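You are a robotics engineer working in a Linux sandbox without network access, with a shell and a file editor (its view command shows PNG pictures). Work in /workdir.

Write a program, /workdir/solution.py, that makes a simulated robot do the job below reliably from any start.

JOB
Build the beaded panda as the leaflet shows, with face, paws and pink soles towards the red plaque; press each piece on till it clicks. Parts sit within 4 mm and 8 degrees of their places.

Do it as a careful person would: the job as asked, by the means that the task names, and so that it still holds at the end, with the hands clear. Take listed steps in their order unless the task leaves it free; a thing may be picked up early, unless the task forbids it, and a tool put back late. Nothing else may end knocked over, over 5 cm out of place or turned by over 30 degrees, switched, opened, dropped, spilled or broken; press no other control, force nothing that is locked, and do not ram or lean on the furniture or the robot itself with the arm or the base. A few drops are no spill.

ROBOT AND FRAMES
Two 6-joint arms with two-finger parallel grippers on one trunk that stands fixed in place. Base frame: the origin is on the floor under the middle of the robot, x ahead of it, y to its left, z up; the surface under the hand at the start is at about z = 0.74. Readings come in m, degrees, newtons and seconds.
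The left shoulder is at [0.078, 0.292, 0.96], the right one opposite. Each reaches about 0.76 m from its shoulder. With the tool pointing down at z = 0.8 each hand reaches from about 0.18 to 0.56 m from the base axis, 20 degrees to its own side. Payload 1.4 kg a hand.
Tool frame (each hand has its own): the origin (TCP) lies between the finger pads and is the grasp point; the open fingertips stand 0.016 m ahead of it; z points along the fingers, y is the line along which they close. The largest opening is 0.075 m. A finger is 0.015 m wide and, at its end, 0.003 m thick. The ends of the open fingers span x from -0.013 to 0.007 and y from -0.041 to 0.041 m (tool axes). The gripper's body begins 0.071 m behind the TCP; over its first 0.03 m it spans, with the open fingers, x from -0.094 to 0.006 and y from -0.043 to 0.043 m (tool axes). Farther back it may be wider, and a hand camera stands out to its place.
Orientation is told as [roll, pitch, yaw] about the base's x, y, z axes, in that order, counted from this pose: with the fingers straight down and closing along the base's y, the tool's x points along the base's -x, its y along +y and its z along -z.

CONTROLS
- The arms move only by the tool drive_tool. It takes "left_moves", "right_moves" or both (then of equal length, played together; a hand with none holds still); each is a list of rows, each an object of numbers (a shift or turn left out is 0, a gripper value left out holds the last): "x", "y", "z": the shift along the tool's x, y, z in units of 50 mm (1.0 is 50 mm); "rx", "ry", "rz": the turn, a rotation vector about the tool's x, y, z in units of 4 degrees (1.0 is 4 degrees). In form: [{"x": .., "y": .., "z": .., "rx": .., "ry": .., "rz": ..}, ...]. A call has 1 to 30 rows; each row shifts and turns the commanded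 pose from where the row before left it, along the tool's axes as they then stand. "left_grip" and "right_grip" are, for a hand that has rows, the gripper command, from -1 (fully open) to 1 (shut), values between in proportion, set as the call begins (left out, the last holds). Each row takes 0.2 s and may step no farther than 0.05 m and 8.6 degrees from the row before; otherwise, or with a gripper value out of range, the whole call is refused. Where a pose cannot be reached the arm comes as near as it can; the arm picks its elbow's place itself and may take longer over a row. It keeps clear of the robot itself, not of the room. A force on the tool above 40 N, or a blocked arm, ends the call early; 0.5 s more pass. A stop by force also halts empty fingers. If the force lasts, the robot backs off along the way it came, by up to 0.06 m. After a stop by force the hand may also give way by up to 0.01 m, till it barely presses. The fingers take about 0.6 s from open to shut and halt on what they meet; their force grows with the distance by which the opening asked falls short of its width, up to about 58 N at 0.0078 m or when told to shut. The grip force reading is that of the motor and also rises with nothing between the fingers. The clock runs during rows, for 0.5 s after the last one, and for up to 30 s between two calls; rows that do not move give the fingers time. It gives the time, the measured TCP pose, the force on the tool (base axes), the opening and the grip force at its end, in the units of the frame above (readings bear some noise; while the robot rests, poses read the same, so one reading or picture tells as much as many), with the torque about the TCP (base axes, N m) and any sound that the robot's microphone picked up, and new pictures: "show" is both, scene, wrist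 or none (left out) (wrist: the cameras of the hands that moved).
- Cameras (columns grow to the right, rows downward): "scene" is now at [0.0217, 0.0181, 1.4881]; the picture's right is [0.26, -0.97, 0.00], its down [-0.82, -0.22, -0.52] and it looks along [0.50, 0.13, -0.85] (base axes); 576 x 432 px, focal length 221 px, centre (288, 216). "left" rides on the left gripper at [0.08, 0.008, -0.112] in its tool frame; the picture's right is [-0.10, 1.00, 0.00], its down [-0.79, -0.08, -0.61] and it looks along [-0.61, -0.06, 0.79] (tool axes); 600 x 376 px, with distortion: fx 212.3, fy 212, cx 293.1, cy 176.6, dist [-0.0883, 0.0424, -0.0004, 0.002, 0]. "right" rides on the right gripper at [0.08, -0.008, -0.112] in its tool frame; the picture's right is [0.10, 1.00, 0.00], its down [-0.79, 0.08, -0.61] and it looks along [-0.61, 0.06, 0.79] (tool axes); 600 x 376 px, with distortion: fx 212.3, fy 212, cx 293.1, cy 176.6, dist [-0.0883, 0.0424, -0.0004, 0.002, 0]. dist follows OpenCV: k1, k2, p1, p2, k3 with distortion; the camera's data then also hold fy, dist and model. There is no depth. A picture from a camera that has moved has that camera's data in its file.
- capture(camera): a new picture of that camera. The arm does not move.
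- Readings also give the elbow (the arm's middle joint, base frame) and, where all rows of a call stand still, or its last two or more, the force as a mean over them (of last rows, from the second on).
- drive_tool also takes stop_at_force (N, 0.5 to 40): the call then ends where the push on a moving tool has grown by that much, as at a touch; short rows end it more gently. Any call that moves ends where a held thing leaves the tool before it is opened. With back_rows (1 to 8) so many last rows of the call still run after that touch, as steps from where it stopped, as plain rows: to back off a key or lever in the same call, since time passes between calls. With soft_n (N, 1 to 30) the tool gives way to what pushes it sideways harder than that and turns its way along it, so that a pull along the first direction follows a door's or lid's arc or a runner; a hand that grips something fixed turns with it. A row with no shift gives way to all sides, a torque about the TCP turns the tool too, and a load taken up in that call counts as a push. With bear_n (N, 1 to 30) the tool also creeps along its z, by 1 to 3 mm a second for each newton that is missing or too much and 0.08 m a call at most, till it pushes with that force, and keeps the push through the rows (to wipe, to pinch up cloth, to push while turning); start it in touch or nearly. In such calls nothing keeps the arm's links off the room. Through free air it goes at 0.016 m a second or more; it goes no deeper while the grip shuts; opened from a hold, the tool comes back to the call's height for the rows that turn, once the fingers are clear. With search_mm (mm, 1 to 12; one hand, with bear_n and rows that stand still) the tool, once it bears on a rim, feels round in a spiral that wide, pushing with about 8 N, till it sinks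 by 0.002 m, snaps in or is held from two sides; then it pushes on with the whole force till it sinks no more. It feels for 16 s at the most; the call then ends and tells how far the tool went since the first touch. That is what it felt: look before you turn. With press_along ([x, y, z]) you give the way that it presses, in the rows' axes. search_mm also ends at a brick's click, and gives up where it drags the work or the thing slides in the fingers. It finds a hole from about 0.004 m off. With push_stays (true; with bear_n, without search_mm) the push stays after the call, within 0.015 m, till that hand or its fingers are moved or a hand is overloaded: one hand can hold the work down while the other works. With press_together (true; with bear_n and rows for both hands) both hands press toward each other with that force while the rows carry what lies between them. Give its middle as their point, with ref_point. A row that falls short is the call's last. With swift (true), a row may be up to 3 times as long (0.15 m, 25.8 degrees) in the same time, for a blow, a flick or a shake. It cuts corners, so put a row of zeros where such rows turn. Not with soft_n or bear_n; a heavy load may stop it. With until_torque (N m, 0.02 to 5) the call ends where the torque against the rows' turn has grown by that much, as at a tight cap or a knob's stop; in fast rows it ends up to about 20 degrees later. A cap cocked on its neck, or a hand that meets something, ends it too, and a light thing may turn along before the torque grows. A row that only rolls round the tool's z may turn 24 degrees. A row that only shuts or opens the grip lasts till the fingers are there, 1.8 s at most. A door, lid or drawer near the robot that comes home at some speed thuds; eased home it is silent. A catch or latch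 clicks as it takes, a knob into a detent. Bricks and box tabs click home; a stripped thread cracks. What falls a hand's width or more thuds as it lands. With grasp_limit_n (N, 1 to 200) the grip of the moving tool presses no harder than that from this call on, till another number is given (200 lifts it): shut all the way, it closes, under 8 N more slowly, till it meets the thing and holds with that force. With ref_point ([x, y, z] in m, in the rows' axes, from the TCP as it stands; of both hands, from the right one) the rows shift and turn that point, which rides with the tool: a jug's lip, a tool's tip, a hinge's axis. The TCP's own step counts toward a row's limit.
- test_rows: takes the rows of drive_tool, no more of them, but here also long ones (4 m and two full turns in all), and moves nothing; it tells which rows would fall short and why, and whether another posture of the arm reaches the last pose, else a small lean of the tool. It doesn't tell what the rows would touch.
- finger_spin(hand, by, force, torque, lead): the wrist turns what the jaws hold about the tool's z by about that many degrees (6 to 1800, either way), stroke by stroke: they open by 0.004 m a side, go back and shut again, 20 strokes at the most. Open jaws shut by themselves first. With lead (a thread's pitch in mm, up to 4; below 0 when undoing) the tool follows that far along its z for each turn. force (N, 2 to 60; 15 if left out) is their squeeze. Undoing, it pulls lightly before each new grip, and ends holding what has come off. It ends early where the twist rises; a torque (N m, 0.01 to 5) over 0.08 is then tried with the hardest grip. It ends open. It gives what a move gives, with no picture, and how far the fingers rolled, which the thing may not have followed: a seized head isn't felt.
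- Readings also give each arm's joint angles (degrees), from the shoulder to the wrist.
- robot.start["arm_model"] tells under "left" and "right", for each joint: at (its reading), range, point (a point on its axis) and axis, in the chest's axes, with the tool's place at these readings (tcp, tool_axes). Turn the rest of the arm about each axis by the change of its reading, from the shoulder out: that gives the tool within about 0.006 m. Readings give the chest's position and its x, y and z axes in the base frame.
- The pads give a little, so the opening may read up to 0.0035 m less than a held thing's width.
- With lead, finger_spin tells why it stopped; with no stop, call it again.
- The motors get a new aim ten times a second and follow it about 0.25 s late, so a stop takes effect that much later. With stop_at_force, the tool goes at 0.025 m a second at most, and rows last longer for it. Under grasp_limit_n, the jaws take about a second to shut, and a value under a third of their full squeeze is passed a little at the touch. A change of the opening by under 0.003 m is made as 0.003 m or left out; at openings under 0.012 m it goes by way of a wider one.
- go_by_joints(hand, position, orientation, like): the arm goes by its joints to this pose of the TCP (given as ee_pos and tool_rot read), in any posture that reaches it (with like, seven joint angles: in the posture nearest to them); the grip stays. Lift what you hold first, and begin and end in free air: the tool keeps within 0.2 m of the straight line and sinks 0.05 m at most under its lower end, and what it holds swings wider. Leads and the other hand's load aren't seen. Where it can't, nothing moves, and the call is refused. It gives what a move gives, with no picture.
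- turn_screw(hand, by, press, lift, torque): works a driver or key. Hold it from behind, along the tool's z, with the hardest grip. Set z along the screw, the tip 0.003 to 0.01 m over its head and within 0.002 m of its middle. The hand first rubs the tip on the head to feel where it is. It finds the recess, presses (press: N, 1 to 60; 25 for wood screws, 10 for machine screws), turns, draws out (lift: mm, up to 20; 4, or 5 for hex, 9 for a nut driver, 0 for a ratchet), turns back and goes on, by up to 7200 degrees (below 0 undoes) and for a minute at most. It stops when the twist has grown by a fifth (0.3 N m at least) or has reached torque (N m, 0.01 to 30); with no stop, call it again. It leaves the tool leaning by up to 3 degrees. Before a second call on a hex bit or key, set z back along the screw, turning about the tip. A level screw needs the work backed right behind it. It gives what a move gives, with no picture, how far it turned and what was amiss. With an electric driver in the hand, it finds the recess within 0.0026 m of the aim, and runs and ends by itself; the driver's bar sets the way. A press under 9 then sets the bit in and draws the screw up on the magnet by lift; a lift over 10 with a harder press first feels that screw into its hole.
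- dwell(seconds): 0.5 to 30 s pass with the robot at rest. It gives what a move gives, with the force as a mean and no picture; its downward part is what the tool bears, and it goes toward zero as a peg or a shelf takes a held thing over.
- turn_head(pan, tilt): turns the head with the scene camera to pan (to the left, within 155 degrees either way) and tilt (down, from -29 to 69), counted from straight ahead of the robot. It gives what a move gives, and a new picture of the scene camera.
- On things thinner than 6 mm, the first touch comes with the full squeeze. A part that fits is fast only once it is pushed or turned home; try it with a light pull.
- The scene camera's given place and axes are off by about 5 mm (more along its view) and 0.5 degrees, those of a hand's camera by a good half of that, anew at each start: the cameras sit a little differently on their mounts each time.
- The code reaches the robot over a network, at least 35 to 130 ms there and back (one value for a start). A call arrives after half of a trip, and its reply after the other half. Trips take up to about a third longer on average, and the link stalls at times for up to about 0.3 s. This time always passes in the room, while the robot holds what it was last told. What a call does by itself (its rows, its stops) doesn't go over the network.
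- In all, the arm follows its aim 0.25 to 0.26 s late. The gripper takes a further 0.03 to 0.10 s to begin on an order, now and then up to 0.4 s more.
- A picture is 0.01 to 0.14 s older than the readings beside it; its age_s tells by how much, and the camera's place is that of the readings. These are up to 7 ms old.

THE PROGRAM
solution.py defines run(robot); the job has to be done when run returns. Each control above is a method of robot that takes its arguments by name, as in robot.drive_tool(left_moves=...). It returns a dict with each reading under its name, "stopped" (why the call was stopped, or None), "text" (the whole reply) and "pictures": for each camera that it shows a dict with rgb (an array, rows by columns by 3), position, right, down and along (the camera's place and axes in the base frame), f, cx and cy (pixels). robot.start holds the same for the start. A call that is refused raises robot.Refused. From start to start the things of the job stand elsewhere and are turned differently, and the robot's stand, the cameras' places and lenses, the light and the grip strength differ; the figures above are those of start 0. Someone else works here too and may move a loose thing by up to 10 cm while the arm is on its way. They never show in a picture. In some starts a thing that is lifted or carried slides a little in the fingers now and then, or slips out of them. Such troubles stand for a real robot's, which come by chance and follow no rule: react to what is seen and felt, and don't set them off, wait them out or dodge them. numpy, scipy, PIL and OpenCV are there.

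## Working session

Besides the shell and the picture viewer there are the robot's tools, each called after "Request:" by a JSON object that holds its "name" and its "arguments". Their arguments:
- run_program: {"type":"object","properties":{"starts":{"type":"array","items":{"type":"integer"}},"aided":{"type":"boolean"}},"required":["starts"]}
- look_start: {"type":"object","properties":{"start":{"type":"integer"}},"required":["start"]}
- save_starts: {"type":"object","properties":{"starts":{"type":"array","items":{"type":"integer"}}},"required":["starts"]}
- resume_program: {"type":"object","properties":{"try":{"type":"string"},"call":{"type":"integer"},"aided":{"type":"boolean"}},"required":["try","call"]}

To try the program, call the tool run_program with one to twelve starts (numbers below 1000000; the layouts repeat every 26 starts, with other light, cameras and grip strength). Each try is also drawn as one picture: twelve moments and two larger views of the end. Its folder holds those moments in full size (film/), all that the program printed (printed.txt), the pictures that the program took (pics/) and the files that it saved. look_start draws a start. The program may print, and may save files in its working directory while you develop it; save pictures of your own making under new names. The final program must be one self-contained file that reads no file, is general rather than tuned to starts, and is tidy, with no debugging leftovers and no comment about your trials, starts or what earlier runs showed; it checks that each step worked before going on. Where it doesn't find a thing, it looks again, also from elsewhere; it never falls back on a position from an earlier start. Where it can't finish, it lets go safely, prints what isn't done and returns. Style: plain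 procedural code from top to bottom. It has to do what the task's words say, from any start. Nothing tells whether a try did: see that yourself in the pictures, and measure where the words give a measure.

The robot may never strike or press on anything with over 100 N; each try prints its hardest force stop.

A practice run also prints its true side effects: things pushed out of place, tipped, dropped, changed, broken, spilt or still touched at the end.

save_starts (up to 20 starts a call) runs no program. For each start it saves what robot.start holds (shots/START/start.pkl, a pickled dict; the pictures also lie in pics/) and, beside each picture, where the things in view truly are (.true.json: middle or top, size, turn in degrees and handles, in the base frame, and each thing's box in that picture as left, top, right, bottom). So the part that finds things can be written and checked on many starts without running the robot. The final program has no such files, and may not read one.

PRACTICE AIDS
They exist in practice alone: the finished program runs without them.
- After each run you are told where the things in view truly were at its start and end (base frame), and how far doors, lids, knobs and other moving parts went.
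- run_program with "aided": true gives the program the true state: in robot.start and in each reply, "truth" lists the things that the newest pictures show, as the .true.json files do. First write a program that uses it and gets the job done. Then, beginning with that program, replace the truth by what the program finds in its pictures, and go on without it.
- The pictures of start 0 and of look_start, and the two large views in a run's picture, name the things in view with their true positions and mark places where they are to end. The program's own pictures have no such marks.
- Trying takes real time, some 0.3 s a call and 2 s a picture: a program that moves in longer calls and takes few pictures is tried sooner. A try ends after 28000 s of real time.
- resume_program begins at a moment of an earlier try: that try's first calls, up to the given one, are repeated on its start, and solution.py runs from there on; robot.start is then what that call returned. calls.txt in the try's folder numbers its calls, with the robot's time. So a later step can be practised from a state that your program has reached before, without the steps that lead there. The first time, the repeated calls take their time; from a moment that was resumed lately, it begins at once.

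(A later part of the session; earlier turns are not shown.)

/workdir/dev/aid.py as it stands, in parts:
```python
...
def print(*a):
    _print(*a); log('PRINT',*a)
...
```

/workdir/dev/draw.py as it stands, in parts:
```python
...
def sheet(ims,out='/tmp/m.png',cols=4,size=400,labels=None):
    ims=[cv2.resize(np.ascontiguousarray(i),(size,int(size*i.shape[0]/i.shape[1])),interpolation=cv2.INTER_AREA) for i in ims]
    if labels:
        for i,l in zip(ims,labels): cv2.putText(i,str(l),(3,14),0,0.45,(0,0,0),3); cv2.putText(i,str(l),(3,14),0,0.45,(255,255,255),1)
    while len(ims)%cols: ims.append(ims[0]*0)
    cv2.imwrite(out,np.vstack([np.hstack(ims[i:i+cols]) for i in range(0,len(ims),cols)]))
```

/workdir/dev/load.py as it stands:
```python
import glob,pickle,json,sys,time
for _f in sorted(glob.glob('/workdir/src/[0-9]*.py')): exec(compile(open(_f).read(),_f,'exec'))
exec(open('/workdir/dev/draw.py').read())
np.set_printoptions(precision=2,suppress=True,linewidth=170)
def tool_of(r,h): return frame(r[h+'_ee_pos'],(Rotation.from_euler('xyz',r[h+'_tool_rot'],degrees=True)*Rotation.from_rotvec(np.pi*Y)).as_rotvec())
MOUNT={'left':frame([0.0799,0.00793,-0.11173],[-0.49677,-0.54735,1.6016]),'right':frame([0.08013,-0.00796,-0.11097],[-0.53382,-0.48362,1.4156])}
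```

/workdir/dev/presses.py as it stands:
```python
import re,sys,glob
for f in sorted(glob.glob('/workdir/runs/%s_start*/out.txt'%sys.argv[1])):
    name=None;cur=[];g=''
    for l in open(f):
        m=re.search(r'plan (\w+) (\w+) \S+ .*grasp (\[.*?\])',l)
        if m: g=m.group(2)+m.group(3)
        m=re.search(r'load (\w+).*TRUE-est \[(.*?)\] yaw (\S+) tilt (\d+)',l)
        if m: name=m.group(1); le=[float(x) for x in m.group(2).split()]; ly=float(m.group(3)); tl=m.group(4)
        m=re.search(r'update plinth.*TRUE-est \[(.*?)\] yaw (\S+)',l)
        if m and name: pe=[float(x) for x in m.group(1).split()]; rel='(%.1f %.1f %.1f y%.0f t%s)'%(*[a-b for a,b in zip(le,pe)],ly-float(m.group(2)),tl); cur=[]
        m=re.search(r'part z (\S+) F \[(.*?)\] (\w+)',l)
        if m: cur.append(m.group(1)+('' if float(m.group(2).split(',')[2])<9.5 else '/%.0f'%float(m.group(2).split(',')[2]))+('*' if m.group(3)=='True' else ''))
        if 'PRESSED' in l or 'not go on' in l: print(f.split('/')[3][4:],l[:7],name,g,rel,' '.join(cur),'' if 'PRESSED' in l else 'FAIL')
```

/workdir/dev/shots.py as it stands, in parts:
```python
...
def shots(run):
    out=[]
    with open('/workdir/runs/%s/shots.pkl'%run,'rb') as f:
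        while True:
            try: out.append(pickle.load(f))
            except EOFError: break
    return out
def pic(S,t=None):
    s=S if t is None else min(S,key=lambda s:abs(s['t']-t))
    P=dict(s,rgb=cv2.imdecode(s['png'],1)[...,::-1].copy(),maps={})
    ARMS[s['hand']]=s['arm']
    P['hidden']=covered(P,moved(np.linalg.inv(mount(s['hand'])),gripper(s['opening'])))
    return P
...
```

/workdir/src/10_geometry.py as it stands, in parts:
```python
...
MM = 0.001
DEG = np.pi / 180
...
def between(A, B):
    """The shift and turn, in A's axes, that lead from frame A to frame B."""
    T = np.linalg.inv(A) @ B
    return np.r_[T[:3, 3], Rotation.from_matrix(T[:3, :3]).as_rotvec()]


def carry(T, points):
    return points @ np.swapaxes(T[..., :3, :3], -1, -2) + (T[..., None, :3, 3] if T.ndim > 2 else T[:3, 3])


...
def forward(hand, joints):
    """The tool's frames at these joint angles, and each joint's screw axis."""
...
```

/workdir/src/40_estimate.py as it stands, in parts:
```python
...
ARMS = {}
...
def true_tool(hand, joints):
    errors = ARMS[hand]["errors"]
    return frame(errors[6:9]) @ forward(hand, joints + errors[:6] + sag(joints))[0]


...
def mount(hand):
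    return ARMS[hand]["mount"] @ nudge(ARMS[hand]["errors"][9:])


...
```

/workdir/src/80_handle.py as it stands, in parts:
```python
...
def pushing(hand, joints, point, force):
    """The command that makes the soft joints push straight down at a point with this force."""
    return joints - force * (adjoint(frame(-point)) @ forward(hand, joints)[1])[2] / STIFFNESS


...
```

```bash
cd /workdir; cat > /tmp/a.py <<'E'
exec(open('dev/shots.py').read())
ims=[];lab=[]
for run,ts in (('023_start27',(95.1,148.4,204.4)),('023_start31',(93.3,152.9,319.2,326.2)),('023_start26',(90,))):
    S=shots(run)
    for t in ts:
        s=min([s for s in S if s['arm']['held']],key=lambda s:abs(s['t']-t))
        P=pic(s); ims.append(P['rgb'][::-1,::-1,::-1][20:320,130:480]); lab.append('%s %.1f'%(run[9:],s['t']))
        T=mount(s['hand'])@s['arm']['held']['frame']
        print(run,s['t'],'centre in tool',carry(T,24.5*MM*Z)*1e3,s['opening'])
sheet(ims,cols=4,size=450,labels=lab)
E
OMP_NUM_THREADS=1 python /tmp/a.py; ls runs/023_start27; grep -n "" runs/023_start27/calls.txt | sed -n 58,72p | cut -c1-250
```

```text
023_start27 95.1 centre in tool [-3.08 -0.    4.08] 0.0531
023_start27 148.4 centre in tool [-3.19 -0.    3.16] 0.0545
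023_start27 204.4 centre in tool [-2.28 -0.    2.9 ] 0.0528
023_start31 93.3 centre in tool [-1.45 -0.    4.14] 0.0526
023_start31 152.9 centre in tool [-2.16  0.    2.58] 0.0541
023_start31 319.2 centre in tool [-3.57  0.    3.79] 0.0524
023_start31 326.2 centre in tool [-3.01  0.14  3.7 ] 0.0518
023_start26 92.0 centre in tool [-3.44  0.07  3.16] 0.0539
calls.txt
film
film.png
out.txt
pics
printed.txt
shots.pkl
solution.py
58:58 92.4 s drive_tool
59:59 94.3 s drive_tool
60:60 95.1 s drive_tool
61:61 95.3 s test_rows
62:62 99.4 s drive_tool
63:63 99.5 s test_rows
64:64 106.0 s drive_tool
65:65 106.1 s capture
66:66 109.0 s test_rows
67:67 115.4 s drive_tool
68:68 116.2 s drive_tool
69:69 116.7 s test_rows
70:70 118.7 s drive_tool
71:71 119.5 s drive_tool
72:72 120.1 s test_rows
```

View /tmp/m.png

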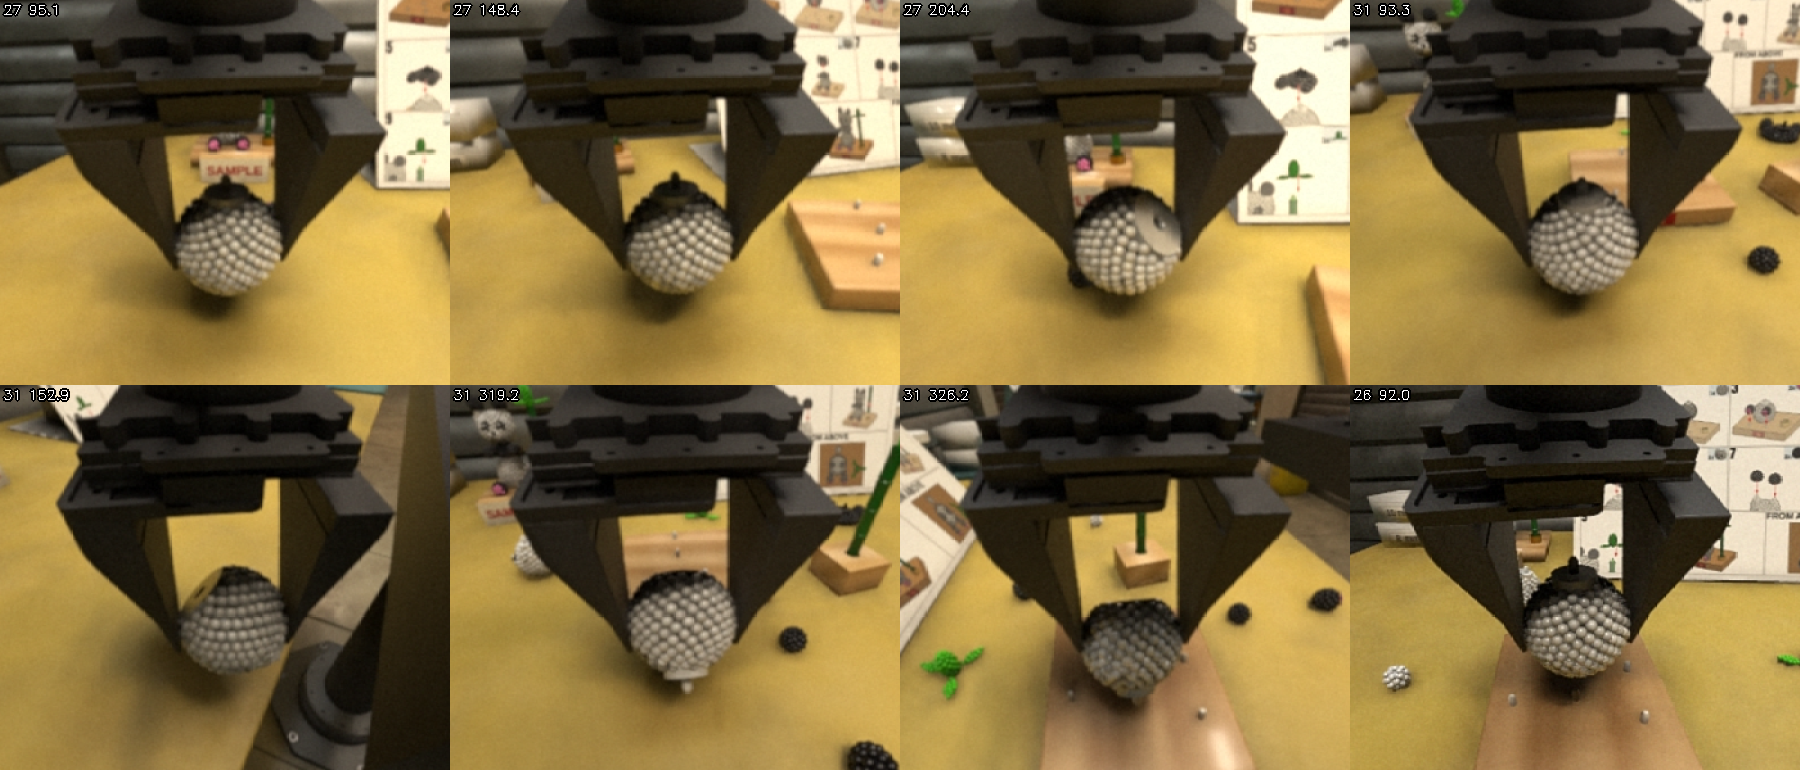

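```bash
cd /workdir; cp solution.py /tmp/sol023.py; cat > solution.py <<'E'
def run(robot):
    def go(tag, rows):
        r = robot.drive_tool(left_moves=rows)
        print(tag, r['clock'], r['left_grip_width'], r['left_grip_force'], r['left_ee_pos'], r['stopped'])
        return r['left_grip_width'] > 0.03
    for step in (0.1, 0.1, 0.1, 0.3, 0.3, 0.7, 0.7, 0.7):
        n = round(2.1 / step)
        for sign in (-1, 1):
            if not go('step %s' % step, [{'y': sign * step}] * n):
                return
E
```

```text
(no output)
```

Request:
{"name": "resume_program", "arguments": {"try": "023_start27", "call": 60}}

```text
start 27: the program ran to its end; ended at 139 s after 16 calls; force stops 0; side effects: panda body is still touched; picture: runs/024_start27/film.png
truly, at the start (base frame, m): panda plinth middle [0.501, 0.024, 0.757], turned -102.0 degrees; panda body middle [0.435, 0.267, 0.769], turned -144.0 degrees; panda shoulder yoke middle [0.436, -0.264, 0.753], turned -73.0 degrees; panda head middle [0.31, 0.105, 0.765], turned 94.0 degrees; panda ear middle [0.399, -0.094, 0.749], turned -117.0 degrees; panda foot middle [0.559, 0.246, 0.751], turned 98.0 degrees; panda ear middle [0.442, -0.114, 0.749], turned -171.0 degrees; panda foot middle [0.372, 0.053, 0.751], turned 175.0 degrees; panda tail middle [0.445, -0.174, 0.749], turned 118.0 degrees; bamboo stalk middle [0.35, -0.19, 0.808], turned -95.0 degrees; bamboo sprig middle [0.323, 0.201, 0.753], turned 154.0 degrees; stalk holder middle [0.35, -0.19, 0.755], turned -95.0 degrees
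truly, at the end (base frame, m): panda plinth middle [0.501, 0.024, 0.757], turned -102.0 degrees; panda body middle [0.434, 0.265, 0.811], turned -144.0 degrees; panda shoulder yoke middle [0.436, -0.264, 0.753], turned -73.0 degrees; panda head middle [0.31, 0.105, 0.765], turned 94.0 degrees; panda ear middle [0.399, -0.094, 0.749], turned -117.0 degrees; panda foot middle [0.559, 0.246, 0.751], turned 98.0 degrees; panda ear middle [0.442, -0.114, 0.749], turned -171.0 degrees; panda foot middle [0.372, 0.053, 0.751], turned 175.0 degrees; panda tail middle [0.445, -0.174, 0.749], turned 118.0 degrees; bamboo stalk middle [0.35, -0.19, 0.808], turned -95.0 degrees; bamboo sprig middle [0.323, 0.201, 0.753], turned 154.0 degrees; sample sign middle [0.665, 0.298, 0.757], turned -84.0 degrees; sample figure middle [0.771, 0.305, 0.822], turned -82.0 degrees; stalk holder middle [0.35, -0.19, 0.755], turned -95.0 degrees
step 0.1 99.9 0.0531 52.4 [0.4557, 0.1646, 0.8089] None
step 0.1 104.8 0.0528 53.0 [0.4286, 0.2658, 0.8061] None
step 0.1 109.6 0.0528 52.6 [0.4564, 0.1651, 0.8094] None
step 0.1 114.4 0.0528 52.6 [0.4286, 0.2648, 0.806] None
step 0.1 119.2 0.0528 52.9 [0.4563, 0.1652, 0.8094] None
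step 0.1 124.0 0.0528 53.2 [0.4281, 0.2658, 0.8073] None
step 0.3 126.0 0.0528 53.0 [0.4555, 0.1647, 0.8101] None
step 0.3 128.0 0.0528 53.1 [0.4277, 0.2653, 0.8045] None
step 0.3 130.1 0.0528 53.3 [0.4559, 0.1654, 0.8088] None
step 0.3 132.1 0.0528 52.4 [0.4282, 0.2665, 0.806] None
step 0.7 133.3 0.0528 52.3 [0.4563, 0.1657, 0.8079] None
step 0.7 134.5 0.0528 52.8 [0.4292, 0.267, 0.8074] None
step 0.7 135.7 0.0528 53.4 [0.4542, 0.1653, 0.8091] None
step 0.7 137.0 0.0528 52.4 [0.4295, 0.2657, 0.8065] None
step 0.7 138.2 0.0528 53.3 [0.4559, 0.1635, 0.8092] None
step 0.7 139.4 0.0528 52.6 [0.4299, 0.2642, 0.806] None
```

```bash
cd /workdir; sub(){ cut -c1-200 runs/023_start$1/out.txt | grep -v "\['stops so far: [0-9]*'\]"; }; echo == 34; sub 34 | grep -B16 -A3 -m1 "PRINT stopped"; echo == 35;  sub 35 | grep -B14 -A6 -m1 "PRINT stopped"; echo == 37; sub 37 | grep -B14 -A3 -m1 "PRINT stopped"
```

```text
== 34
 341.8 located left foot [341.2 -17.8 741.8] yaw 136.1 doubt [0.6 1.  0.9 0.4 0.4 1.7] [(1.0, 1), (1.0, 0), (1.0, 2)] TRUE-est [-7.2 -3.2 -1.8] yaw -2.1 tilt 0
 341.8 plan foot left 3.5 (-34, -38, 22) grasp [90. 40.] [-34. -38.  22.] yaw 0.0
 346.1    update foot [341.  -17.9 742.6] yaw 135.9 vs track [-0.2 -0.   0.5] match 0.91 n 35 strain 1 TRUE-est [-7.  -3.1 -2.6] yaw -1.9 tilt 0
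 350.1    sink to 16.0 True off [ 0.7  0.5 14.4] F [-1.8, 0.7, -0.5]
 351.6    update foot [341.8 -17.8 742.1] yaw 135.6 vs track [0.7 0.3 0.2] match 1.00 n 36 strain 1 TRUE-est [-7.8 -3.2 -2.1] yaw -1.6 tilt 0
 353.6    sink to 0.0 True off [-0.7  0.5  0.3] F [-0.3, 0.1, 0.9]
 361.7    load foot w 22.1 shift(tool) [-0.8 -0.1 -0. ] turn(tool) [-0.6  0.  -0.7] match 0.83 n 18 TRUE-est [-7.4 -3.8 -2.6] yaw -3.5 tilt 0
 368.0    update plinth [496.9 228.9 739.8] yaw -102.0 vs track [ 0.2  0.2 -0. ] match 0.74 n 176 strain 1 TRUE-est [-8.9 -5.9  0.2] yaw 0.0 tilt 0
 371.8    sink to 18.0 True off [ 0.9  1.4 18.8] F [0.6, 0.0, 0.9]
 372.5    update plinth [496.8 229.2 739.6] yaw -102.0 vs track [ 0.1  0.4 -0.2] match 0.63 n 166 strain 1 TRUE-est [-8.8 -6.2  0.4] yaw 0.0 tilt 0
 373.6    sink to 12.0 True off [-0.9  0.4 10.7] F [-0.2, 0.4, 0.0]
 380.4    sink to -2.0 True off [ 1.4 -0.1  0. ] F [-0.8, -0.3, 3.3]
 381.8       press moved [-0.6 -0.2 -1.2] [ 0.2  0.3 -0.2] part z -1.2 F [0.5, -0.7, 6.5] False
 383.8       press moved [-3.6 -1.3 -4.3] [ 0.3  1.2 -0.2] part z -4.4 F [-1.0, -0.1, 13.1] False
 385.6       press moved [-7.4 -0.2 -7.6] [ 0.4  2.  -0.6] part z -7.8 F [1.4, 0.9, 15.8] False
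 387.7    send left 5 ['heard: snap', 'stops so far: 1', 'stopped in row 5 (left hand): the arm was blocked; the commanded pose is now the measured one'] F [-3.5, 1.4, 8.5] w 0.0221
 387.7 PRINT stopped in row 5 (left hand): the arm was blocked; the commanded pose is now the measured one
 393.5 PRINT the plinth is not in sight
 393.5 PRINT the plinth is not in sight
 393.5 PRINT the plinth is not in sight
== 35
1028.7 plan stalk right 2.5 (50, -13, 22) grasp [-135.   40.] [ 50. -13.  22.] yaw -90.0
1038.6    update stalk [ 507.5 -172.5  737.9] yaw 76.7 vs track [ 0.9  0.1 -0.6] match 0.88 n 104 strain 0 TRUE-est [7.5 4.5 8.1] yaw -1.7 tilt 0
1042.0    sink to 16.0 True off [-0.7 -0.4 15. ] F [-0.5, -0.2, 0.2]
1042.8    update stalk [ 507.7 -172.2  738. ] yaw 76.7 vs track [ 1.   0.4 -0.5] match 0.94 n 126 strain 0 TRUE-est [7.3 4.2 8. ] yaw -1.7 tilt 0
1044.8    sink to 0.0 True off [ 0.9 -0.7 -0.1] F [1.7, 0.7, -0.2]
1052.8    load stalk w 10.6 shift(tool) [-0.5  0.6  0.4] turn(tool) [-0.2 -0.2  0.1] match 1.00 n 80 TRUE-est [7.9 5.2 2.5] yaw -1.7 tilt 0
1061.8    update plinth [504.  168.1 739.9] yaw -87.1 vs track [-0.7  1.   0.1] match 0.90 n 220 strain 1 TRUE-est [15.   1.9  0.1] yaw -1.9 tilt 0
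1064.1    sink to 22.0 True off [-0.8 -0.6 21. ] F [-0.5, -0.3, -0.3]
1064.8    update plinth [504.2 167.9 739.9] yaw -87.1 vs track [-0.4  0.8  0.1] match 0.82 n 212 strain 0 TRUE-est [14.8  2.1  0.1] yaw -1.9 tilt 0
1065.9    sink to 16.0 True off [ 0.6  2.2 21. ] F [4.1, 2.5, -0.5]
1076.2    sink to -2.0 False off [ 0.9 -0.4  1.3] F [0.2, 1.1, 1.9]
1077.9       press moved [-1.1  0.4 -1.3] [ 0.1  0.5 -0.2] part z -0.1 F [0.1, 0.1, 5.6] False
1079.8       press moved [-1.3 -1.1 -3.5] [ 0.1  0.8 -0.3] part z -2.2 F [-1.3, -0.6, 12.5] False
1082.1    send right 6 ['heard: snap', 'stops so far: 1', 'stopped in row 6 (right hand): the arm was blocked; the commanded pose is now the measured one'] F [0.7, 0.3, -0.7] w 0.0106
1082.1 PRINT stopped in row 6 (right hand): the arm was blocked; the commanded pose is now the measured one
1091.4 survey base [745.7 353.3 740. ] yaw -81.0 sprig(518,13)0.76 holder!(506,-172)0.60 head(657,-149)0.27
1105.7    sink to 8.0 True off [ 2.2 -1.  21.1] F [-0.4, 1.2, 2.7]
1107.3    sink to -14.0 False off [ 2.7 -0.6 20.4] F [-3.4, -2.9, 0.9]
1111.4 put down [399.  -1. 740.] yaw 105.0
1132.2 base left [754.1 356.4 740.4] yaw -82.7 2 [(0.66, 2), (0.67, 2)] TRUE-est [-291.1 -352.4   -0.4] yaw -84.3 tilt 1
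1132.2 plan stalk left inf (50, -13, 22) grasp [ -0. -30.] [ 50. -13.  22.] yaw 0.0
== 37
 627.6    update yoke [ 582.9 -148.6  738.5] yaw 93.4 vs track [-0.5  0.5 -0.1] match 0.99 n 75 strain 0 TRUE-est [-9.4  3.1  1.5] yaw -0.4 tilt 0
 632.3    sink to 16.0 True off [ 0.   0.4 17.3] F [0.4, 0.2, 0.4]
 633.1    update yoke [ 582.9 -149.   738.3] yaw 93.3 vs track [-0.4 -0.  -0.2] match 0.95 n 75 strain 0 TRUE-est [-9.4  3.6  1.7] yaw -0.3 tilt 0
 635.3    sink to 0.0 True off [-1.   0.4 -1.1] F [-2.3, -0.3, -0.5]
 644.1    load yoke w 46.8 shift(tool) [-0.1  0.4  0. ] turn(tool) [-2.8  0.  -5.2] match 0.33 n 51 TRUE-est [-6.4  6.  -0.9] yaw 2.7 tilt 4
 649.7    update plinth [477.6  59.8 739.2] yaw 159.2 vs track [-0.9  0.6 -0.3] match 0.87 n 188 strain 1 TRUE-est [-7.6  3.2  0.8] yaw -0.2 tilt 0
 651.9    sink to 18.0 True off [-0.8 -0.8 15.6] F [-0.4, -0.5, 0.6]
 652.8    update plinth [478.1  59.2 739.2] yaw 159.1 vs track [-0.4  0.2 -0.3] match 0.82 n 193 strain 1 TRUE-est [-8.1  3.8  0.8] yaw -0.1 tilt 0
 653.8    sink to 12.0 True off [-1.  -0.5  8.5] F [-0.2, 0.4, -0.7]
 659.7    sink to -2.0 False off [0.2 0.7 7. ] F [-0.4, -0.1, 1.9]
 661.2       press moved [-1.4  0.2 -0.9] [-0.4  0.3 -0.1] part z 6.0 F [-2.4, -1.4, 3.0] False
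 663.0       press moved [-2.2 -1.4 -2.4] [-0.4  0.2  0.2] part z 4.6 F [0.7, -0.8, 10.9] False
 664.7       press moved [-3.7 -2.1 -4.1] [-0.7  0.2  0.5] part z 2.9 F [0.1, -0.2, 15.8] False
 666.6    send right 4 ['stops so far: 1', 'stopped in row 4 (right hand): the arm was blocked; the commanded pose is now the measured one'] F [1.3, -0.1, 0.4] w 0.0468
 666.6 PRINT stopped in row 4 (right hand): the arm was blocked; the commanded pose is now the measured one
 675.7 survey base [479.9  55.7 740. ] yaw 159.0 head(513,229)0.72 stalk(480,-132)0.58 sprig(610,-263)0.74 ear(408,-220)0.74 ear(607,49)0.75 head(757,-264)0.27 tail(709,131)0.25
 692.5    sink to 8.0 True off [ 0.1 -0.9  9.3] F [-0.6, -0.3, 1.9]
 694.1    sink to -14.0 False off [-0.6  0.4  6. ] F [-0.9, -0.1, 2.6]
```

```bash
cd /workdir; sub(){ cut -c1-200 runs/023_start$1/out.txt | grep -v "\['stops so far: [0-9]*'\]"; }; echo == 28; sub 28 | grep -B14 -A50 -m1 "PRINT stopped"; echo == 29;  sub 29 | grep -B8 -A2 "PRINT"
```

```text
== 28
  82.7    update body [496.6 379.  739.2] yaw -0.1 vs track [ 0.3 -0.6 -0.2] match 0.89 n 79 strain 1 TRUE-est [ 0.4 -2.   0.8] yaw 0.1 tilt 0
  84.9    sink to 0.0 True off [-0.  -0.  -0.2] F [-1.7, 0.1, 1.5]
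  91.3    load body w 54.0 shift(tool) [ 0.9 -0.   0.3] turn(tool) [ 0.1  0.  -0. ] match 0.81 n 58 TRUE-est [ 1.4 -0.6 -0. ] yaw 0.1 tilt 1
 100.7    update plinth [559. 170. 741.] yaw -132.8 vs track [-0.3 -1.   0.4] match 1.00 n 89 strain 1 TRUE-est [-1.  0. -1.] yaw -0.2 tilt 0
 103.2    sink to 18.0 True off [-0.6 -0.3 16.4] F [-0.5, -0.1, -0.2]
 104.0    update plinth [558.8 169.6 741.3] yaw -132.8 vs track [-0.3 -1.2  0.5] match 0.99 n 89 strain 1 TRUE-est [-0.8  0.4 -1.3] yaw -0.2 tilt 0
 104.9    sink to 12.0 True off [-2.1 -0.5  9.1] F [1.5, 0.7, -1.1]
 111.3    sink to -2.0 False off [0.1 1.1 7. ] F [3.4, -0.5, 1.8]
 112.6       press moved [-0.6 -0.  -1.2] [ 0.2 -0.1 -0. ] part z 5.8 F [3.3, -1.3, 4.0] False
 114.2       press moved [-2.1 -1.8 -3.5] [0.5 0.1 0.1] part z 3.5 F [1.3, -0.2, 10.1] False
 115.8       press moved [-3.2 -1.1 -5.4] [ 0.9  0.3 -0.2] part z 1.6 F [-0.7, -1.2, 17.1] False
 117.0       press moved [-3.5 -0.5 -6.8] [ 0.9  0.2 -0.3] part z 0.2 F [0.4, -0.5, 21.2] False
 118.3       press moved [-5.  -0.  -9.5] [ 1.3  0.3 -0.4] part z -2.5 F [1.1, -0.1, 25.1] False
 120.0    send left 3 ['stops so far: 1', 'stopped in row 3 (left hand): the arm was blocked; the commanded pose is now the measured one'] F [-0.8, 1.2, 0.6] w 0.054
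 120.0 PRINT stopped in row 3 (left hand): the arm was blocked; the commanded pose is now the measured one
 126.7 survey base [559.4 171.9 740. ] yaw -132.0 yoke(266,82)0.80 stalk(498,-90)0.69 head(395,266)0.74 ear(318,241)0.82 sprig(402,-39)0.72 tail(333,89)0.76 ear(484,46)0.72 ear(565,-25)0.71 ear(533,31
 141.6    sink to 8.0 True off [-1.1  1.4  7.3] F [-0.8, 1.0, -0.4]
 146.1    sink to -14.0 False off [ 0.9 -0.6  0.3] F [-0.3, 0.9, 5.1]
 150.4 put down [403.  47. 740.] yaw 0.0
 160.2 plan body left 0.0 (-12, 2, 22) grasp [45. 20.] [-12.   2.  22.] yaw 0.0
 174.4 base left [559.2 170.7 740.3] yaw -133.1 2 [(0.86, 1), (0.98, 0)] TRUE-est [-1.2 -0.7 -0.3] yaw 0.1 tilt 0
 188.3 located left body [396.5  55.2 741.9] yaw -0.0 doubt [0.8 0.7 1.  0.4 0.4 0.8] [(1.0, 1), (0.98, 0)] TRUE-est [-1.5  1.8 -1.9] yaw 0.0 tilt 0
 188.3 plan body left 0.0 (-12, 2, 22) grasp [45. 20.] [-12.   2.  22.] yaw 0.0
 193.5    update body [395.8  53.7 741.3] yaw -0.1 vs track [-0.6 -1.1  0.1] match 0.87 n 71 strain 2 TRUE-est [-0.8  3.3 -1.3] yaw 0.1 tilt 0
 196.0    sink to 16.0 True off [-0.4  0.4 15.8] F [0.4, 0.7, 0.9]
 196.9    update body [396.4  54.9 741.4] yaw 0.1 vs track [ 0.  -0.   0.2] match 0.66 n 80 strain 1 TRUE-est [-1.4  2.1 -1.4] yaw -0.1 tilt 0
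 199.1    sink to 0.0 True off [-1.   0.7 -0.3] F [-0.3, -0.4, -0.1]
 207.6    load body w 54.0 shift(tool) [ 1.6 -0.  -0.1] turn(tool) [ 0.2  0.1 -0.1] match 0.79 n 58 TRUE-est [ 0.9  2.6 -2.7] yaw -0.2 tilt 3
 217.6    update plinth [559.3 170.6 740.8] yaw -133.2 vs track [ 0.1 -0.1  0.4] match 0.99 n 83 strain 0 TRUE-est [-1.3 -0.6 -0.8] yaw 0.2 tilt 0
 218.8    sink to 18.0 True off [-2.2  0.6 14.6] F [-2.8, 0.0, -0.1]
 219.6    update plinth [559.1 170.3 741. ] yaw -133.2 vs track [-0.1 -0.4  0.5] match 1.00 n 89 strain 0 TRUE-est [-1.1 -0.3 -1. ] yaw 0.2 tilt 0
 220.6    sink to 12.0 True off [ 0.5  0.6 12.8] F [-1.1, 0.9, -1.1]
 225.7    sink to -2.0 False off [-0.  -1.1  8. ] F [-0.2, -0.5, -0.2]
 227.7       press moved [ -1.8   1.6 -10.1] [ 0.8  0.9 -0.3] part z -2.0 F [-3.2, -0.6, 5.7] False
 229.3       press moved [ -2.1   3.1 -11.8] [ 0.7  0.7 -0.3] part z -3.8 F [2.0, -0.2, 13.3] False
 230.8    send left 4 ['heard: snap', 'stops so far: 1'] F [-3.6, -0.6, 16.4] w 0.054
 230.8       press moved [ -2.9   3.6 -14.7] [ 1.   0.8 -0.3] part z -6.7 F [-3.6, -0.6, 16.4] True
 235.8 PRESSED ON [-12.   2.  22.] yaw 0.0
 243.9 survey base [559.4 171.9 740. ] yaw -132.0 yoke(266,82)0.80 stalk(498,-90)0.70 head(395,266)0.74 ear(318,241)0.82 sprig(402,-39)0.72 tail(333,89)0.76 ear(484,46)0.72 ear(565,-26)0.71 ear(533,31
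 243.9 shift left [45. 20.] [ 27.3 -29.2   0. ] yaw 0.0
 259.4 base left [559.9 171.6 739.8] yaw -132.7 2 [(0.96, 2), (0.7, 3)] TRUE-est [-2.9 -0.6  0.2] yaw -0.3 tilt 0
 271.5    update plinth [558.8 171.  740.3] yaw -132.7 vs track [-0.6 -0.3  0.2] match 0.77 n 169 strain 2 TRUE-est [-1.8 -0.  -0.3] yaw -0.3 tilt 0
 272.9    sink to 0.0 True off [-1.1  1.1 -2.8] F [1.6, -0.3, -0.4]
 283.8    send left 4 ['stops so far: 2, the hardest at 40 N', 'stopped in row 1 (left hand): the force on the tool passed its limit at 40 N (the readings are from after the stop); the commanded pose 
 283.8 PRINT stopped in row 1 (left hand): the force on the tool passed its limit at 40 N (the readings are from after the stop); the commanded pose is now the measured one
 290.6    send left 30 ['stops so far: 2, the hardest at 40 N'] F [0.5, 0.9, -0.2] w 0.0749
 292.4    send left 6 ['stops so far: 2, the hardest at 40 N'] F [-0.3, -0.5, 0.8] w 0.0749
 292.4 survey base [536.6 174.7 740. ] yaw -132.0 yoke(266,82)0.80 stalk(498,-90)0.69 head(395,266)0.74 ear(318,241)0.83 sprig(402,-39)0.72 tail(333,89)0.76 ear(484,46)0.72 ear(565,-25)0.71 ear(533,31
 301.5    send left 25 ['stops so far: 2, the hardest at 40 N'] F [1.0, 0.5, -0.4] w 0.0749
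 302.3    send left 1 ['stops so far: 2, the hardest at 40 N'] F [-0.3, -0.6, 0.5] w 0.0749
 309.3    send left 26 ['stops so far: 2, the hardest at 40 N'] F [-3.7, 1.5, -0.3] w 0.0749
 310.1    send left 1 ['stops so far: 2, the hardest at 40 N'] F [-2.2, 1.6, -0.8] w 0.0749
 311.0    send left 1 ['stops so far: 2, the hardest at 40 N'] F [-2.0, 0.3, -0.9] w 0.0749
 311.0 base left [537.3 173.9 739.5] yaw -132.0 2 [(0.97, 1), (0.99, 1)] TRUE-est [-1.3  0.1  0.5] yaw -0.0 tilt 0
 311.0 shift left [45. 10.] [ 24.7 -34.8   0. ] yaw -26.0
 314.0    send left 4 ['stops so far: 2, the hardest at 40 N'] F [-2.0, 0.7, 0.0] w 0.0749
 314.8    send left 1 ['stops so far: 2, the hardest at 40 N'] F [1.0, -0.7, 0.3] w 0.0749
 318.2    send left 11 ['stops so far: 2, the hardest at 40 N'] F [1.6, -0.4, -0.1] w 0.0749
 319.1    send left 1 ['stops so far: 2, the hardest at 40 N'] F [-0.2, -0.4, -0.1] w 0.0749
 319.1 base left [537.  174.5 739.8] yaw -131.9 2 [(0.9, 3), (0.85, 1)] TRUE-est [-1.  -0.5  0.2] yaw -0.1 tilt 0
 324.1    send left 19 ['stops so far: 2, the hardest at 40 N'] F [0.2, -0.6, 0.6] w 0.0749
 325.0    send left 1 ['stops so far: 2, the hardest at 40 N'] F [0.3, -0.2, 0.0] w 0.0749
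 325.0    update plinth [536.7 173.6 740.1] yaw -131.8 vs track [-0.3 -0.6  0.2] match 0.93 n 171 strain 1 TRUE-est [-0.7  0.4 -0.1] yaw -0.2 tilt 0
 326.1    send left 2 ['stops so far: 2, the hardest at 40 N'] F [-0.9, 0.3, 0.1] w 0.0749
 327.2    send left 2 ['stops so far: 2, the hardest at 40 N'] F [0.3, -0.7, 0.1] w 0.0749
== 29
 378.5    sink to 18.0 True off [-1.6  1.4 16.5] F [0.7, -0.2, 0.6]
 379.3    update plinth [409.1 109.7 741.2] yaw -74.6 vs track [ 0.3 -1.1  0.7] match 0.76 n 160 strain 2 TRUE-est [-3.1 -0.7 -1.2] yaw -1.4 tilt 0
 380.2    sink to 12.0 True off [ 1.1  0.1 13. ] F [-0.2, 0.5, -0.4]
 386.5    sink to -2.0 True off [ 2.  -0.6 -0. ] F [0.6, 0.4, 3.8]
 387.5       press moved [-0.8 -0.1 -0.4] [-0.1  0.3  0.1] part z -0.4 F [0.2, -0.2, 4.4] False
 389.1       press moved [-3.7 -0.8 -2.5] [ 0.   1.  -0.1] part z -2.5 F [1.5, -0.8, 11.8] False
 390.4       press moved [-5.1 -1.  -4.6] [ 0.   1.6 -0.3] part z -4.7 F [1.3, 0.4, 13.4] False
 391.4    send left 3 ["left hand out of reach, approached as far as the arm can: row 2 (row 2: the arm would meet the robot's body; short by 0.007 m and 1.0 degrees)"] F [2.6, -1.7, 16.0] w 0.0222
 391.4 PRINT a move fell short
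 400.3 survey base [364.3 128.5 740. ] yaw -93.0 head(239,228)0.76 yoke(490,-26)0.67 sprig(351,-146)0.75 stalk(451,-124)0.57 tail(314,274)0.79 ear(227,-138)0.60 ear(571,101)0.51 head(648,-170)0.25
 413.8    send left 7 ['stops so far: 1, the hardest at 40 N', 'stopped in row 7 (left hand): the force on the tool passed its limit at 40 N (the readings are from after the stop); the commanded pose 
 413.8 PRINT stopped in row 7 (left hand): the force on the tool passed its limit at 40 N (the readings are from after the stop); the commanded pose is now the measured one
 420.5    send left 30 ['stops so far: 1, the hardest at 40 N'] F [1.3, 0.8, -0.1] w 0.0222
 422.7    send left 8 ['stops so far: 1, the hardest at 40 N'] F [-0.5, -0.2, -1.2] w 0.0222
```

```bash
cd /workdir; grep -n "bear_n\|search_mm" runs/0[01]*/solution.py | cut -c1-220 | head -20; python dev/presses.py 023 | cut -c1-200 | head -90
```

```text
runs/008_start20/solution.py:113:            r=drive(h,[{}]*10,bear_n=15); print(extra(r)); r=snap(h); print('bear',off,brief(thing(name,g,r)),brief(thing('plinth',g,r)))
runs/009_start3/solution.py:127:        r=drive(h,[{}]*10,bear_n=15,press_along=list(R.T@[0,0,-1.])); print(extra(r),file=out)
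runs/014_start19/solution.py:140:            r=drive(h,[{}]*3,bear_n=10 if k<len(offs)-1 else 25,search_mm=6,press_along=list(map(float,R.T@[0,0,-1])))
start26  114.4  body left[-0. 20.] (-0.9 0.1 -0.5 y-0 t1) 1.7 1.0/11 0.1/18 -2.3/21* 
start26  207.5  foot left[-75.   0.] (0.2 0.5 -1.0 y-0 t0) 0.7 -0.3/11 -1.7/17* 
start26  303.0  foot left[75. 20.] (1.1 2.4 -2.1 y-4 t0) 1.8 0.9/11 -0.7/16* 
start26  398.4  tail left[90.  0.] (-0.7 -1.1 -1.1 y-1 t0) 1.4 0.5/12 -0.8/16* 
start26  613.1  yoke left[-90.  20.] (1.0 0.7 -1.4 y-1 t1) 1.2 0.4/12 -0.5/17 -1.8/22* 
start26  686.4  head left[75. 20.] (-2.0 3.4 0.6 y1 t1) 5.5 3.9/10 1.1/15 -2.9/19* 
start26  879.5  ear left[-0. 10.] (-0.7 1.2 -1.8 y-1 t1) 4.5 1.4 0.2/12 -1.5/18* 
start26  970.4  ear left[-30.  30.] (-0.9 3.5 -1.5 y-0 t1) 2.5 0.6/10 -1.5/15* 
start26 1059.9  stalk left[-105.   20.] (0.6 2.4 -0.2 y-1 t0) -0.5 -1.9/14 -3.4/15* 
start26 1147.4  sprig left[-90.  20.] (-0.4 1.9 0.3 y1 t0) 0.2 -1.3/10 -2.9/16* 
start28  235.8  body left[45. 20.] (2.0 2.9 -1.7 y-0 t3) -2.0 -3.8/13 -6.7/16* 
start28  462.7  foot left[-105.    0.] (2.7 3.1 -4.6 y1 t1) 1.3 -1.0/10 -2.2/16 -4.5/19* 
start28  650.0  foot left[90. 40.] (-0.1 2.0 -4.4 y3 t1) 0.1 -2.2/11 -5.0/14* 
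start28  893.5  tail left[60. 10.] (-0.9 2.6 -3.4 y0 t1) 9.2 7.2/12 5.6/16 3.4/23 1.9/26 -3.9/28 FAIL
start29  140.4  body left[-0. 10.] (3.8 -5.9 -1.0 y1 t1) 7.7 6.5/11 5.3/15 4.2/19 1.7/22 0.6/28 1.2 -0.3/10 -1.7/16 -3.7/18* 
start29  265.4  foot right[90. 30.] (1.1 -3.1 0.5 y-3 t0) 0.7 -1.7/13 -3.5/18* 
start29  626.3  foot left[-75.   0.] (-1.1 -2.6 -1.7 y1 t2) 3.7 1.9/10 0.1/17* 
start29  709.3  tail left[90. 10.] (2.9 -2.0 -0.9 y1 t1) 2.5 1.0/12 -0.8/14* 
start29  796.2  yoke left[90. 20.] (-1.2 -0.9 -2.9 y0 t1) 2.4 0.7/11 -0.2/16 -1.8/20* 
start29  911.8  head right[90. 20.] (1.5 -1.9 -4.5 y-1 t1) 5.5 3.2/10 0.9/17 -3.7/22* 
start29 1007.1  ear right[ -0. -20.] (0.2 1.1 -0.4 y0 t1) 1.3 -1.4/12* 
start29 1094.7  ear left[-0. 20.] (-2.5 -6.5 0.2 y2 t2) 1.8 0.0/11 -2.2/16* 
start29 1195.0  stalk right[-0. 10.] (0.9 -0.1 3.8 y1 t1) -0.9 -2.2/12 -3.5/18* 
start29 1301.3  sprig left[-90.  20.] (-5.3 0.0 -3.2 y-0 t1) 0.2 -1.2/11 -2.8/16 -4.5/20* 
start30  119.1  body left[-105.   20.] (-1.5 -3.3 -1.8 y0 t0) 0.3 -0.7/12 -1.6/17 -3.4/22* 
start30  358.2  foot right[75. 30.] (-1.9 -1.7 -2.2 y-1 t1) 7.0 5.0/12 3.9/16 2.5/22 -1.2/26 -5.4/28 0.7 -1.2/10 -2.5/19 -5.1/21 -7.6/25* 
start30  547.8  foot left[-75.  10.] (-0.8 -1.0 -1.3 y1 t1) 1.5 0.0/11 -2.1/17* 
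start30  639.0  tail left[-90.  30.] (-0.8 -2.6 -1.3 y0 t0) 1.9 0.6/13 -1.3/18* 
start30  734.0  yoke right[90. 30.] (-0.9 3.5 -0.2 y0 t1) 1.3 -0.9/10 -2.0/17 -4.0/21* 
start30  821.0  head left[-90.  10.] (-0.5 -1.8 -1.2 y1 t1) 7.2 5.5/11 3.4/15 -1.3/20* 
start30  911.9  ear left[-150.   40.] (-1.0 -1.1 -5.2 y0 t0) 2.0 0.3 -1.7/15* 
start30 1003.5  ear left[-0. 20.] (-0.6 0.8 -0.7 y-0 t1) 2.5 1.1/10 -1.2/16* 
start30 1095.2  stalk right[15. 30.] (-1.1 2.3 -0.9 y0 t1) 1.7 -0.6/13 -3.6/17* 
start30 1194.6  sprig left[-90.  30.] (-3.8 -0.3 -3.1 y-0 t0) -0.4 -1.6/13 -4.2/19* 
start31  235.9  body left[-60.   0.] (-3.2 3.2 -13.8 y-1 t130)  FAIL
start31  558.9  body left[-0. 10.] (-3.1 0.0 -22.2 y-1 t122) 9.7 8.2/13 7.1/18 4.8/21 3.3/26 -2.2/29 FAIL
start33  111.5  body left[-105.   20.] (-0.2 -1.4 0.7 y-0 t0) -0.1 -0.9/13 -1.8/17 -3.5/20* 
start34  108.6  body left[-0. 10.] (2.1 -2.2 -1.3 y-0 t0) 0.6 -1.2/11 -2.6/15 -5.0/19* 
start34  206.6  foot left[105.  20.] (-0.1 -1.3 -0.5 y-1 t1) -0.3 -2.1/10 -4.2/15* 
start35  112.3  body left[-0. 10.] (-0.2 -3.7 -1.1 y-1 t1) 1.2 -0.2/10 -1.3/15 -2.7/20* 
start35  245.6  foot left[75. 30.] (3.2 -0.3 -2.7 y-2 t0) 1.3 0.4/13 -1.6/18* 
start35  409.3  foot left[90. 40.] (0.1 2.1 -0.7 y1 t0) -0.6 -2.0/11 -4.8/17* 
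start35  502.5  tail left[60. 10.] (0.5 0.7 -3.0 y-0 t0) 2.0 0.4 -1.7/16* 
start35  710.6  yoke left[90. 10.] (3.1 2.7 -6.1 y0 t1) 2.0 0.7/12 -1.2/18* 
start35  796.3  head left[105.  10.] (-2.7 -1.9 -2.1 y-0 t1) 7.1 4.8/10 2.7/15 -1.4/20* 
start35  890.5  ear left[30. 20.] (0.7 -1.3 -4.3 y-1 t0) 2.8 0.8/11 -0.8/16* 
start35  982.5  ear left[-30.  20.] (1.1 2.2 -2.2 y-0 t1) 0.7 -0.3/11 -2.4/16* 
start36  123.6  body left[-45.  20.] (1.8 -1.8 -1.0 y0 t1) -0.6 -1.5/12 -2.4/18 -5.3/23* 
start36  427.0  foot left[90. 40.] (0.4 3.7 -3.6 y0 t0) 2.2 0.6/12 -1.0/18* 
start36  531.3  foot left[-75.   0.] (0.2 -0.9 -1.7 y2 t0) 0.9 0.2/12 -1.3/18* 
start36  623.2  tail left[-45.  40.] (-0.5 1.9 0.4 y1 t0) 0.8 -0.2/11 -2.3/14* 
start36  701.8  yoke left[90. 20.] (0.7 3.0 -1.9 y-0 t1) 1.9 1.0/13 0.2/18 -1.8/22* 
start36  785.9  head left[90. 10.] (-0.8 -0.7 -0.8 y-0 t1) 5.8 3.4/10 1.4/16 -2.9/21* 
start36  874.8  ear left[-45.  40.] (-0.7 5.0 -2.8 y0 t1) 1.5 -0.0/12 -1.9/18* 
start36  972.9  ear left[45. 20.] (-1.6 0.4 -1.1 y-0 t1) 1.9 0.6 -1.5/16* 
start36 1053.0  stalk left[-15.  40.] (-0.5 3.6 2.0 y-1 t1) 1.5 -2.4/11 -4.9/14* 
start36 1155.3  sprig left[-0. 30.] (-3.0 3.2 -0.2 y-0 t1) -0.4 -2.0/12 -3.3/17 -7.2/21* 
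start37  156.8  body left[-105.   20.] (2.1 0.4 -1.3 y1 t1) 1.1 -0.7/11 -2.4/15 -4.9/19* 
start37  319.4  foot left[105.  30.] (-4.3 0.5 -3.2 y-1 t1) 0.9 -0.7/11 -2.6/17* 
start37  428.5  foot left[-105.   10.] (4.4 -2.7 -1.2 y-0 t1) 1.4 0.1/11 -2.2/15* 
start37  580.7  tail right[-90.  30.] (-2.9 2.1 0.0 y-0 t0) 0.7 -0.9/11 -3.2/16* 
```

```bash
cd /workdir; cat > /tmp/a.py <<'E'
exec(open('dev/shots.py').read())
import re
rows=[]
for st in range(26,38):
    run='023_start%d'%st; S=shots(run); k=0
    for l in open('runs/%s/out.txt'%run):
        t=float(l.split()[0]) if l[:6].strip().replace('.','').isdigit() else None
        if 'sink to -2.0' in l: k=0; on=True
        if 'press moved' in l or ('was blocked' in l and 'send' in l):
            if k>5: continue
            F=[5,12,18,23,28,33][k]; k+=1
            s=max([s for s in S if s['t']<t],key=lambda s:s['t']); h=s['hand']; ARMS[h]=s['arm']; j=s['joints']
            T=true_tool(h,j); pt=(T@mount(h)@s['arm']['held']['frame'])[:3,3]
            c=pushing(h,j,pt,F); d=between(forward(h,j)[0],forward(h,c)[0])
            rows.append((np.linalg.norm(d[:3])*1e3,np.linalg.norm(d[3:])/DEG,np.abs(c-j).max()/DEG,'BLOCKED' if 'blocked' in l else '',st,t,F,(c-j)/DEG,'snap' in l or 'True' in l))
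rows.sort(key=lambda r:-r[0])
for r in rows[:32]: print('%.0f mm %.1f deg  maxj %.1f'%r[:3],*r[3:])
E
OMP_NUM_THREADS=1 python /tmp/a.py
```

```text
182 mm 28.9 deg  maxj 12.7 BLOCKED 27 425.1 33 [ 0.   12.72  7.06  9.06 -0.07  0.25] False
162 mm 31.8 deg  maxj 20.2 BLOCKED 34 387.7 23 [ 0.    6.4   5.11 20.22  0.71  0.76] True
161 mm 27.3 deg  maxj 11.0  30 331.4 33 [ 0.   11.    6.49  8.79 -7.42 -0.01] False
156 mm 24.5 deg  maxj 10.8  27 423.2 28 [ 0.   10.79  5.99  7.69 -0.06  0.21] False
151 mm 22.4 deg  maxj 11.9 BLOCKED 28 120.0 33 [ 0.   11.88  6.39  3.84  2.59  0.35] False
149 mm 22.0 deg  maxj 11.8 BLOCKED 27 229.8 33 [ 0.   11.79  6.34  3.62  3.66 -0.18] False
141 mm 24.8 deg  maxj 10.4 BLOCKED 37 818.6 23 [ 0.    8.8   5.4  10.41 -1.71 -0.65] True
139 mm 23.1 deg  maxj 11.0 BLOCKED 35 1082.1 18 [ 0.    7.48  4.62 10.95 -0.96  0.52] True
138 mm 23.2 deg  maxj 9.3  30 330.2 28 [ 0.    9.33  5.51  7.45 -6.3  -0.01] False
135 mm 22.5 deg  maxj 9.2  30 352.3 28 [ 0.    9.25  5.38  6.97 -6.52  0.11] True
135 mm 20.2 deg  maxj 11.1  31 495.4 33 [ 0.   11.06  6.11  2.96 -1.17  0.32] False
134 mm 23.2 deg  maxj 8.8 BLOCKED 37 666.6 23 [ 0.    8.79  5.23  8.85 -2.84 -0.52] False
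134 mm 26.3 deg  maxj 12.1  36 1149.3 23 [ 0.    8.55  5.66 12.05  1.98  0.  ] True
133 mm 19.0 deg  maxj 11.1  28 745.0 33 [ 0.   11.05  5.95  1.78 -2.48  0.35] False
130 mm 20.1 deg  maxj 8.9  27 421.8 23 [ 0.    8.86  4.92  6.31 -0.05  0.17] False
129 mm 19.0 deg  maxj 10.1  28 118.3 28 [ 0.   10.08  5.42  3.26  2.2   0.29] False
128 mm 24.9 deg  maxj 15.8  34 385.6 18 [ 0.    5.01  4.   15.82  0.56  0.6 ] False
127 mm 20.6 deg  maxj 8.8  37 151.0 23 [ 0.    8.81  4.96  6.81  0.05 -0.36] True
127 mm 18.7 deg  maxj 10.0  27 228.3 28 [ 0.   10.    5.38  3.07  3.11 -0.15] False
115 mm 17.2 deg  maxj 9.4  31 494.2 28 [ 0.    9.38  5.19  2.51 -0.99  0.27] False
115 mm 19.9 deg  maxj 8.5  30 1089.8 18 [ 0.    7.15  4.3   8.47  0.9  -0.26] True
114 mm 19.0 deg  maxj 7.7  30 329.1 23 [ 0.    7.66  4.52  6.12 -5.17 -0.01] False
113 mm 16.1 deg  maxj 9.4  28 743.8 28 [ 0.    9.38  5.05  1.51 -2.1   0.3 ] False
112 mm 18.5 deg  maxj 7.6  30 350.9 23 [ 0.    7.6   4.42  5.72 -5.36  0.09] False
112 mm 19.4 deg  maxj 8.2  37 816.6 18 [ 0.    6.89  4.22  8.15 -1.34 -0.51] False
112 mm 17.7 deg  maxj 8.2  30 728.7 23 [ 0.    8.24  4.65  4.05 -5.35  0.04] True
108 mm 16.6 deg  maxj 7.9  33 106.0 23 [ 0.    7.94  4.49  4.19 -0.12 -0.01] True
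108 mm 20.2 deg  maxj 8.1  36 1047.6 18 [ 0.    6.67  4.23  8.09 -5.82 -0.68] True
108 mm 18.3 deg  maxj 7.7  37 575.2 18 [ 0.    6.44  3.92  7.74 -1.5  -0.48] True
107 mm 19.5 deg  maxj 10.5  35 404.0 18 [ 0.    5.3   3.62 10.46 -2.02 -0.02] True
107 mm 15.6 deg  maxj 8.3  28 117.0 23 [0.   8.28 4.45 2.68 1.8  0.24] False
107 mm 18.2 deg  maxj 6.9  37 664.7 18 [ 0.    6.88  4.09  6.92 -2.22 -0.41] False
```

```bash
cd /workdir; grep -n " 11[4-9]\.[0-9] s\| 120\.[0-9] s" runs/023_start28/calls.txt; grep " 107[5-9]\.[0-9] s\| 108[0-3]\.[0-9] s" runs/023_start35/calls.txt; cat > solution.py <<'E'
import numpy as np
from scipy.spatial.transform import Rotation
def run(robot):
    r=robot.start
    h='left' if r['left_grip_width']<0.07 else 'right'
    for n in (20,24,28,30):
        R=(Rotation.from_euler("xyz", r[h + "_tool_rot"], degrees=True) * Rotation.from_rotvec([0,np.pi,0])).as_matrix()
        r=robot.drive_tool(**{h+'_moves':[{}]*8},bear_n=n,press_along=(R.T@[0,0,-1]).tolist())
        print(n,r['clock'],r[h+'_ee_pos'],r[h+'_tool_rot'],r[h+'_ft_force'],[l for l in r['text'].split('\n') if not l.startswith(('left','right','chest','head','clock'))])
E
```

```text
76:76 114.2 s drive_tool
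77:77 115.8 s drive_tool
78:78 117.0 s drive_tool
79:79 118.3 s drive_tool
80:80 120.0 s drive_tool
81:81 120.2 s test_rows
742 1075.3 s drive_tool
743 1076.2 s drive_tool
744 1077.9 s drive_tool
745 1079.8 s drive_tool
746 1082.1 s drive_tool
747 1082.2 s test_rows
```

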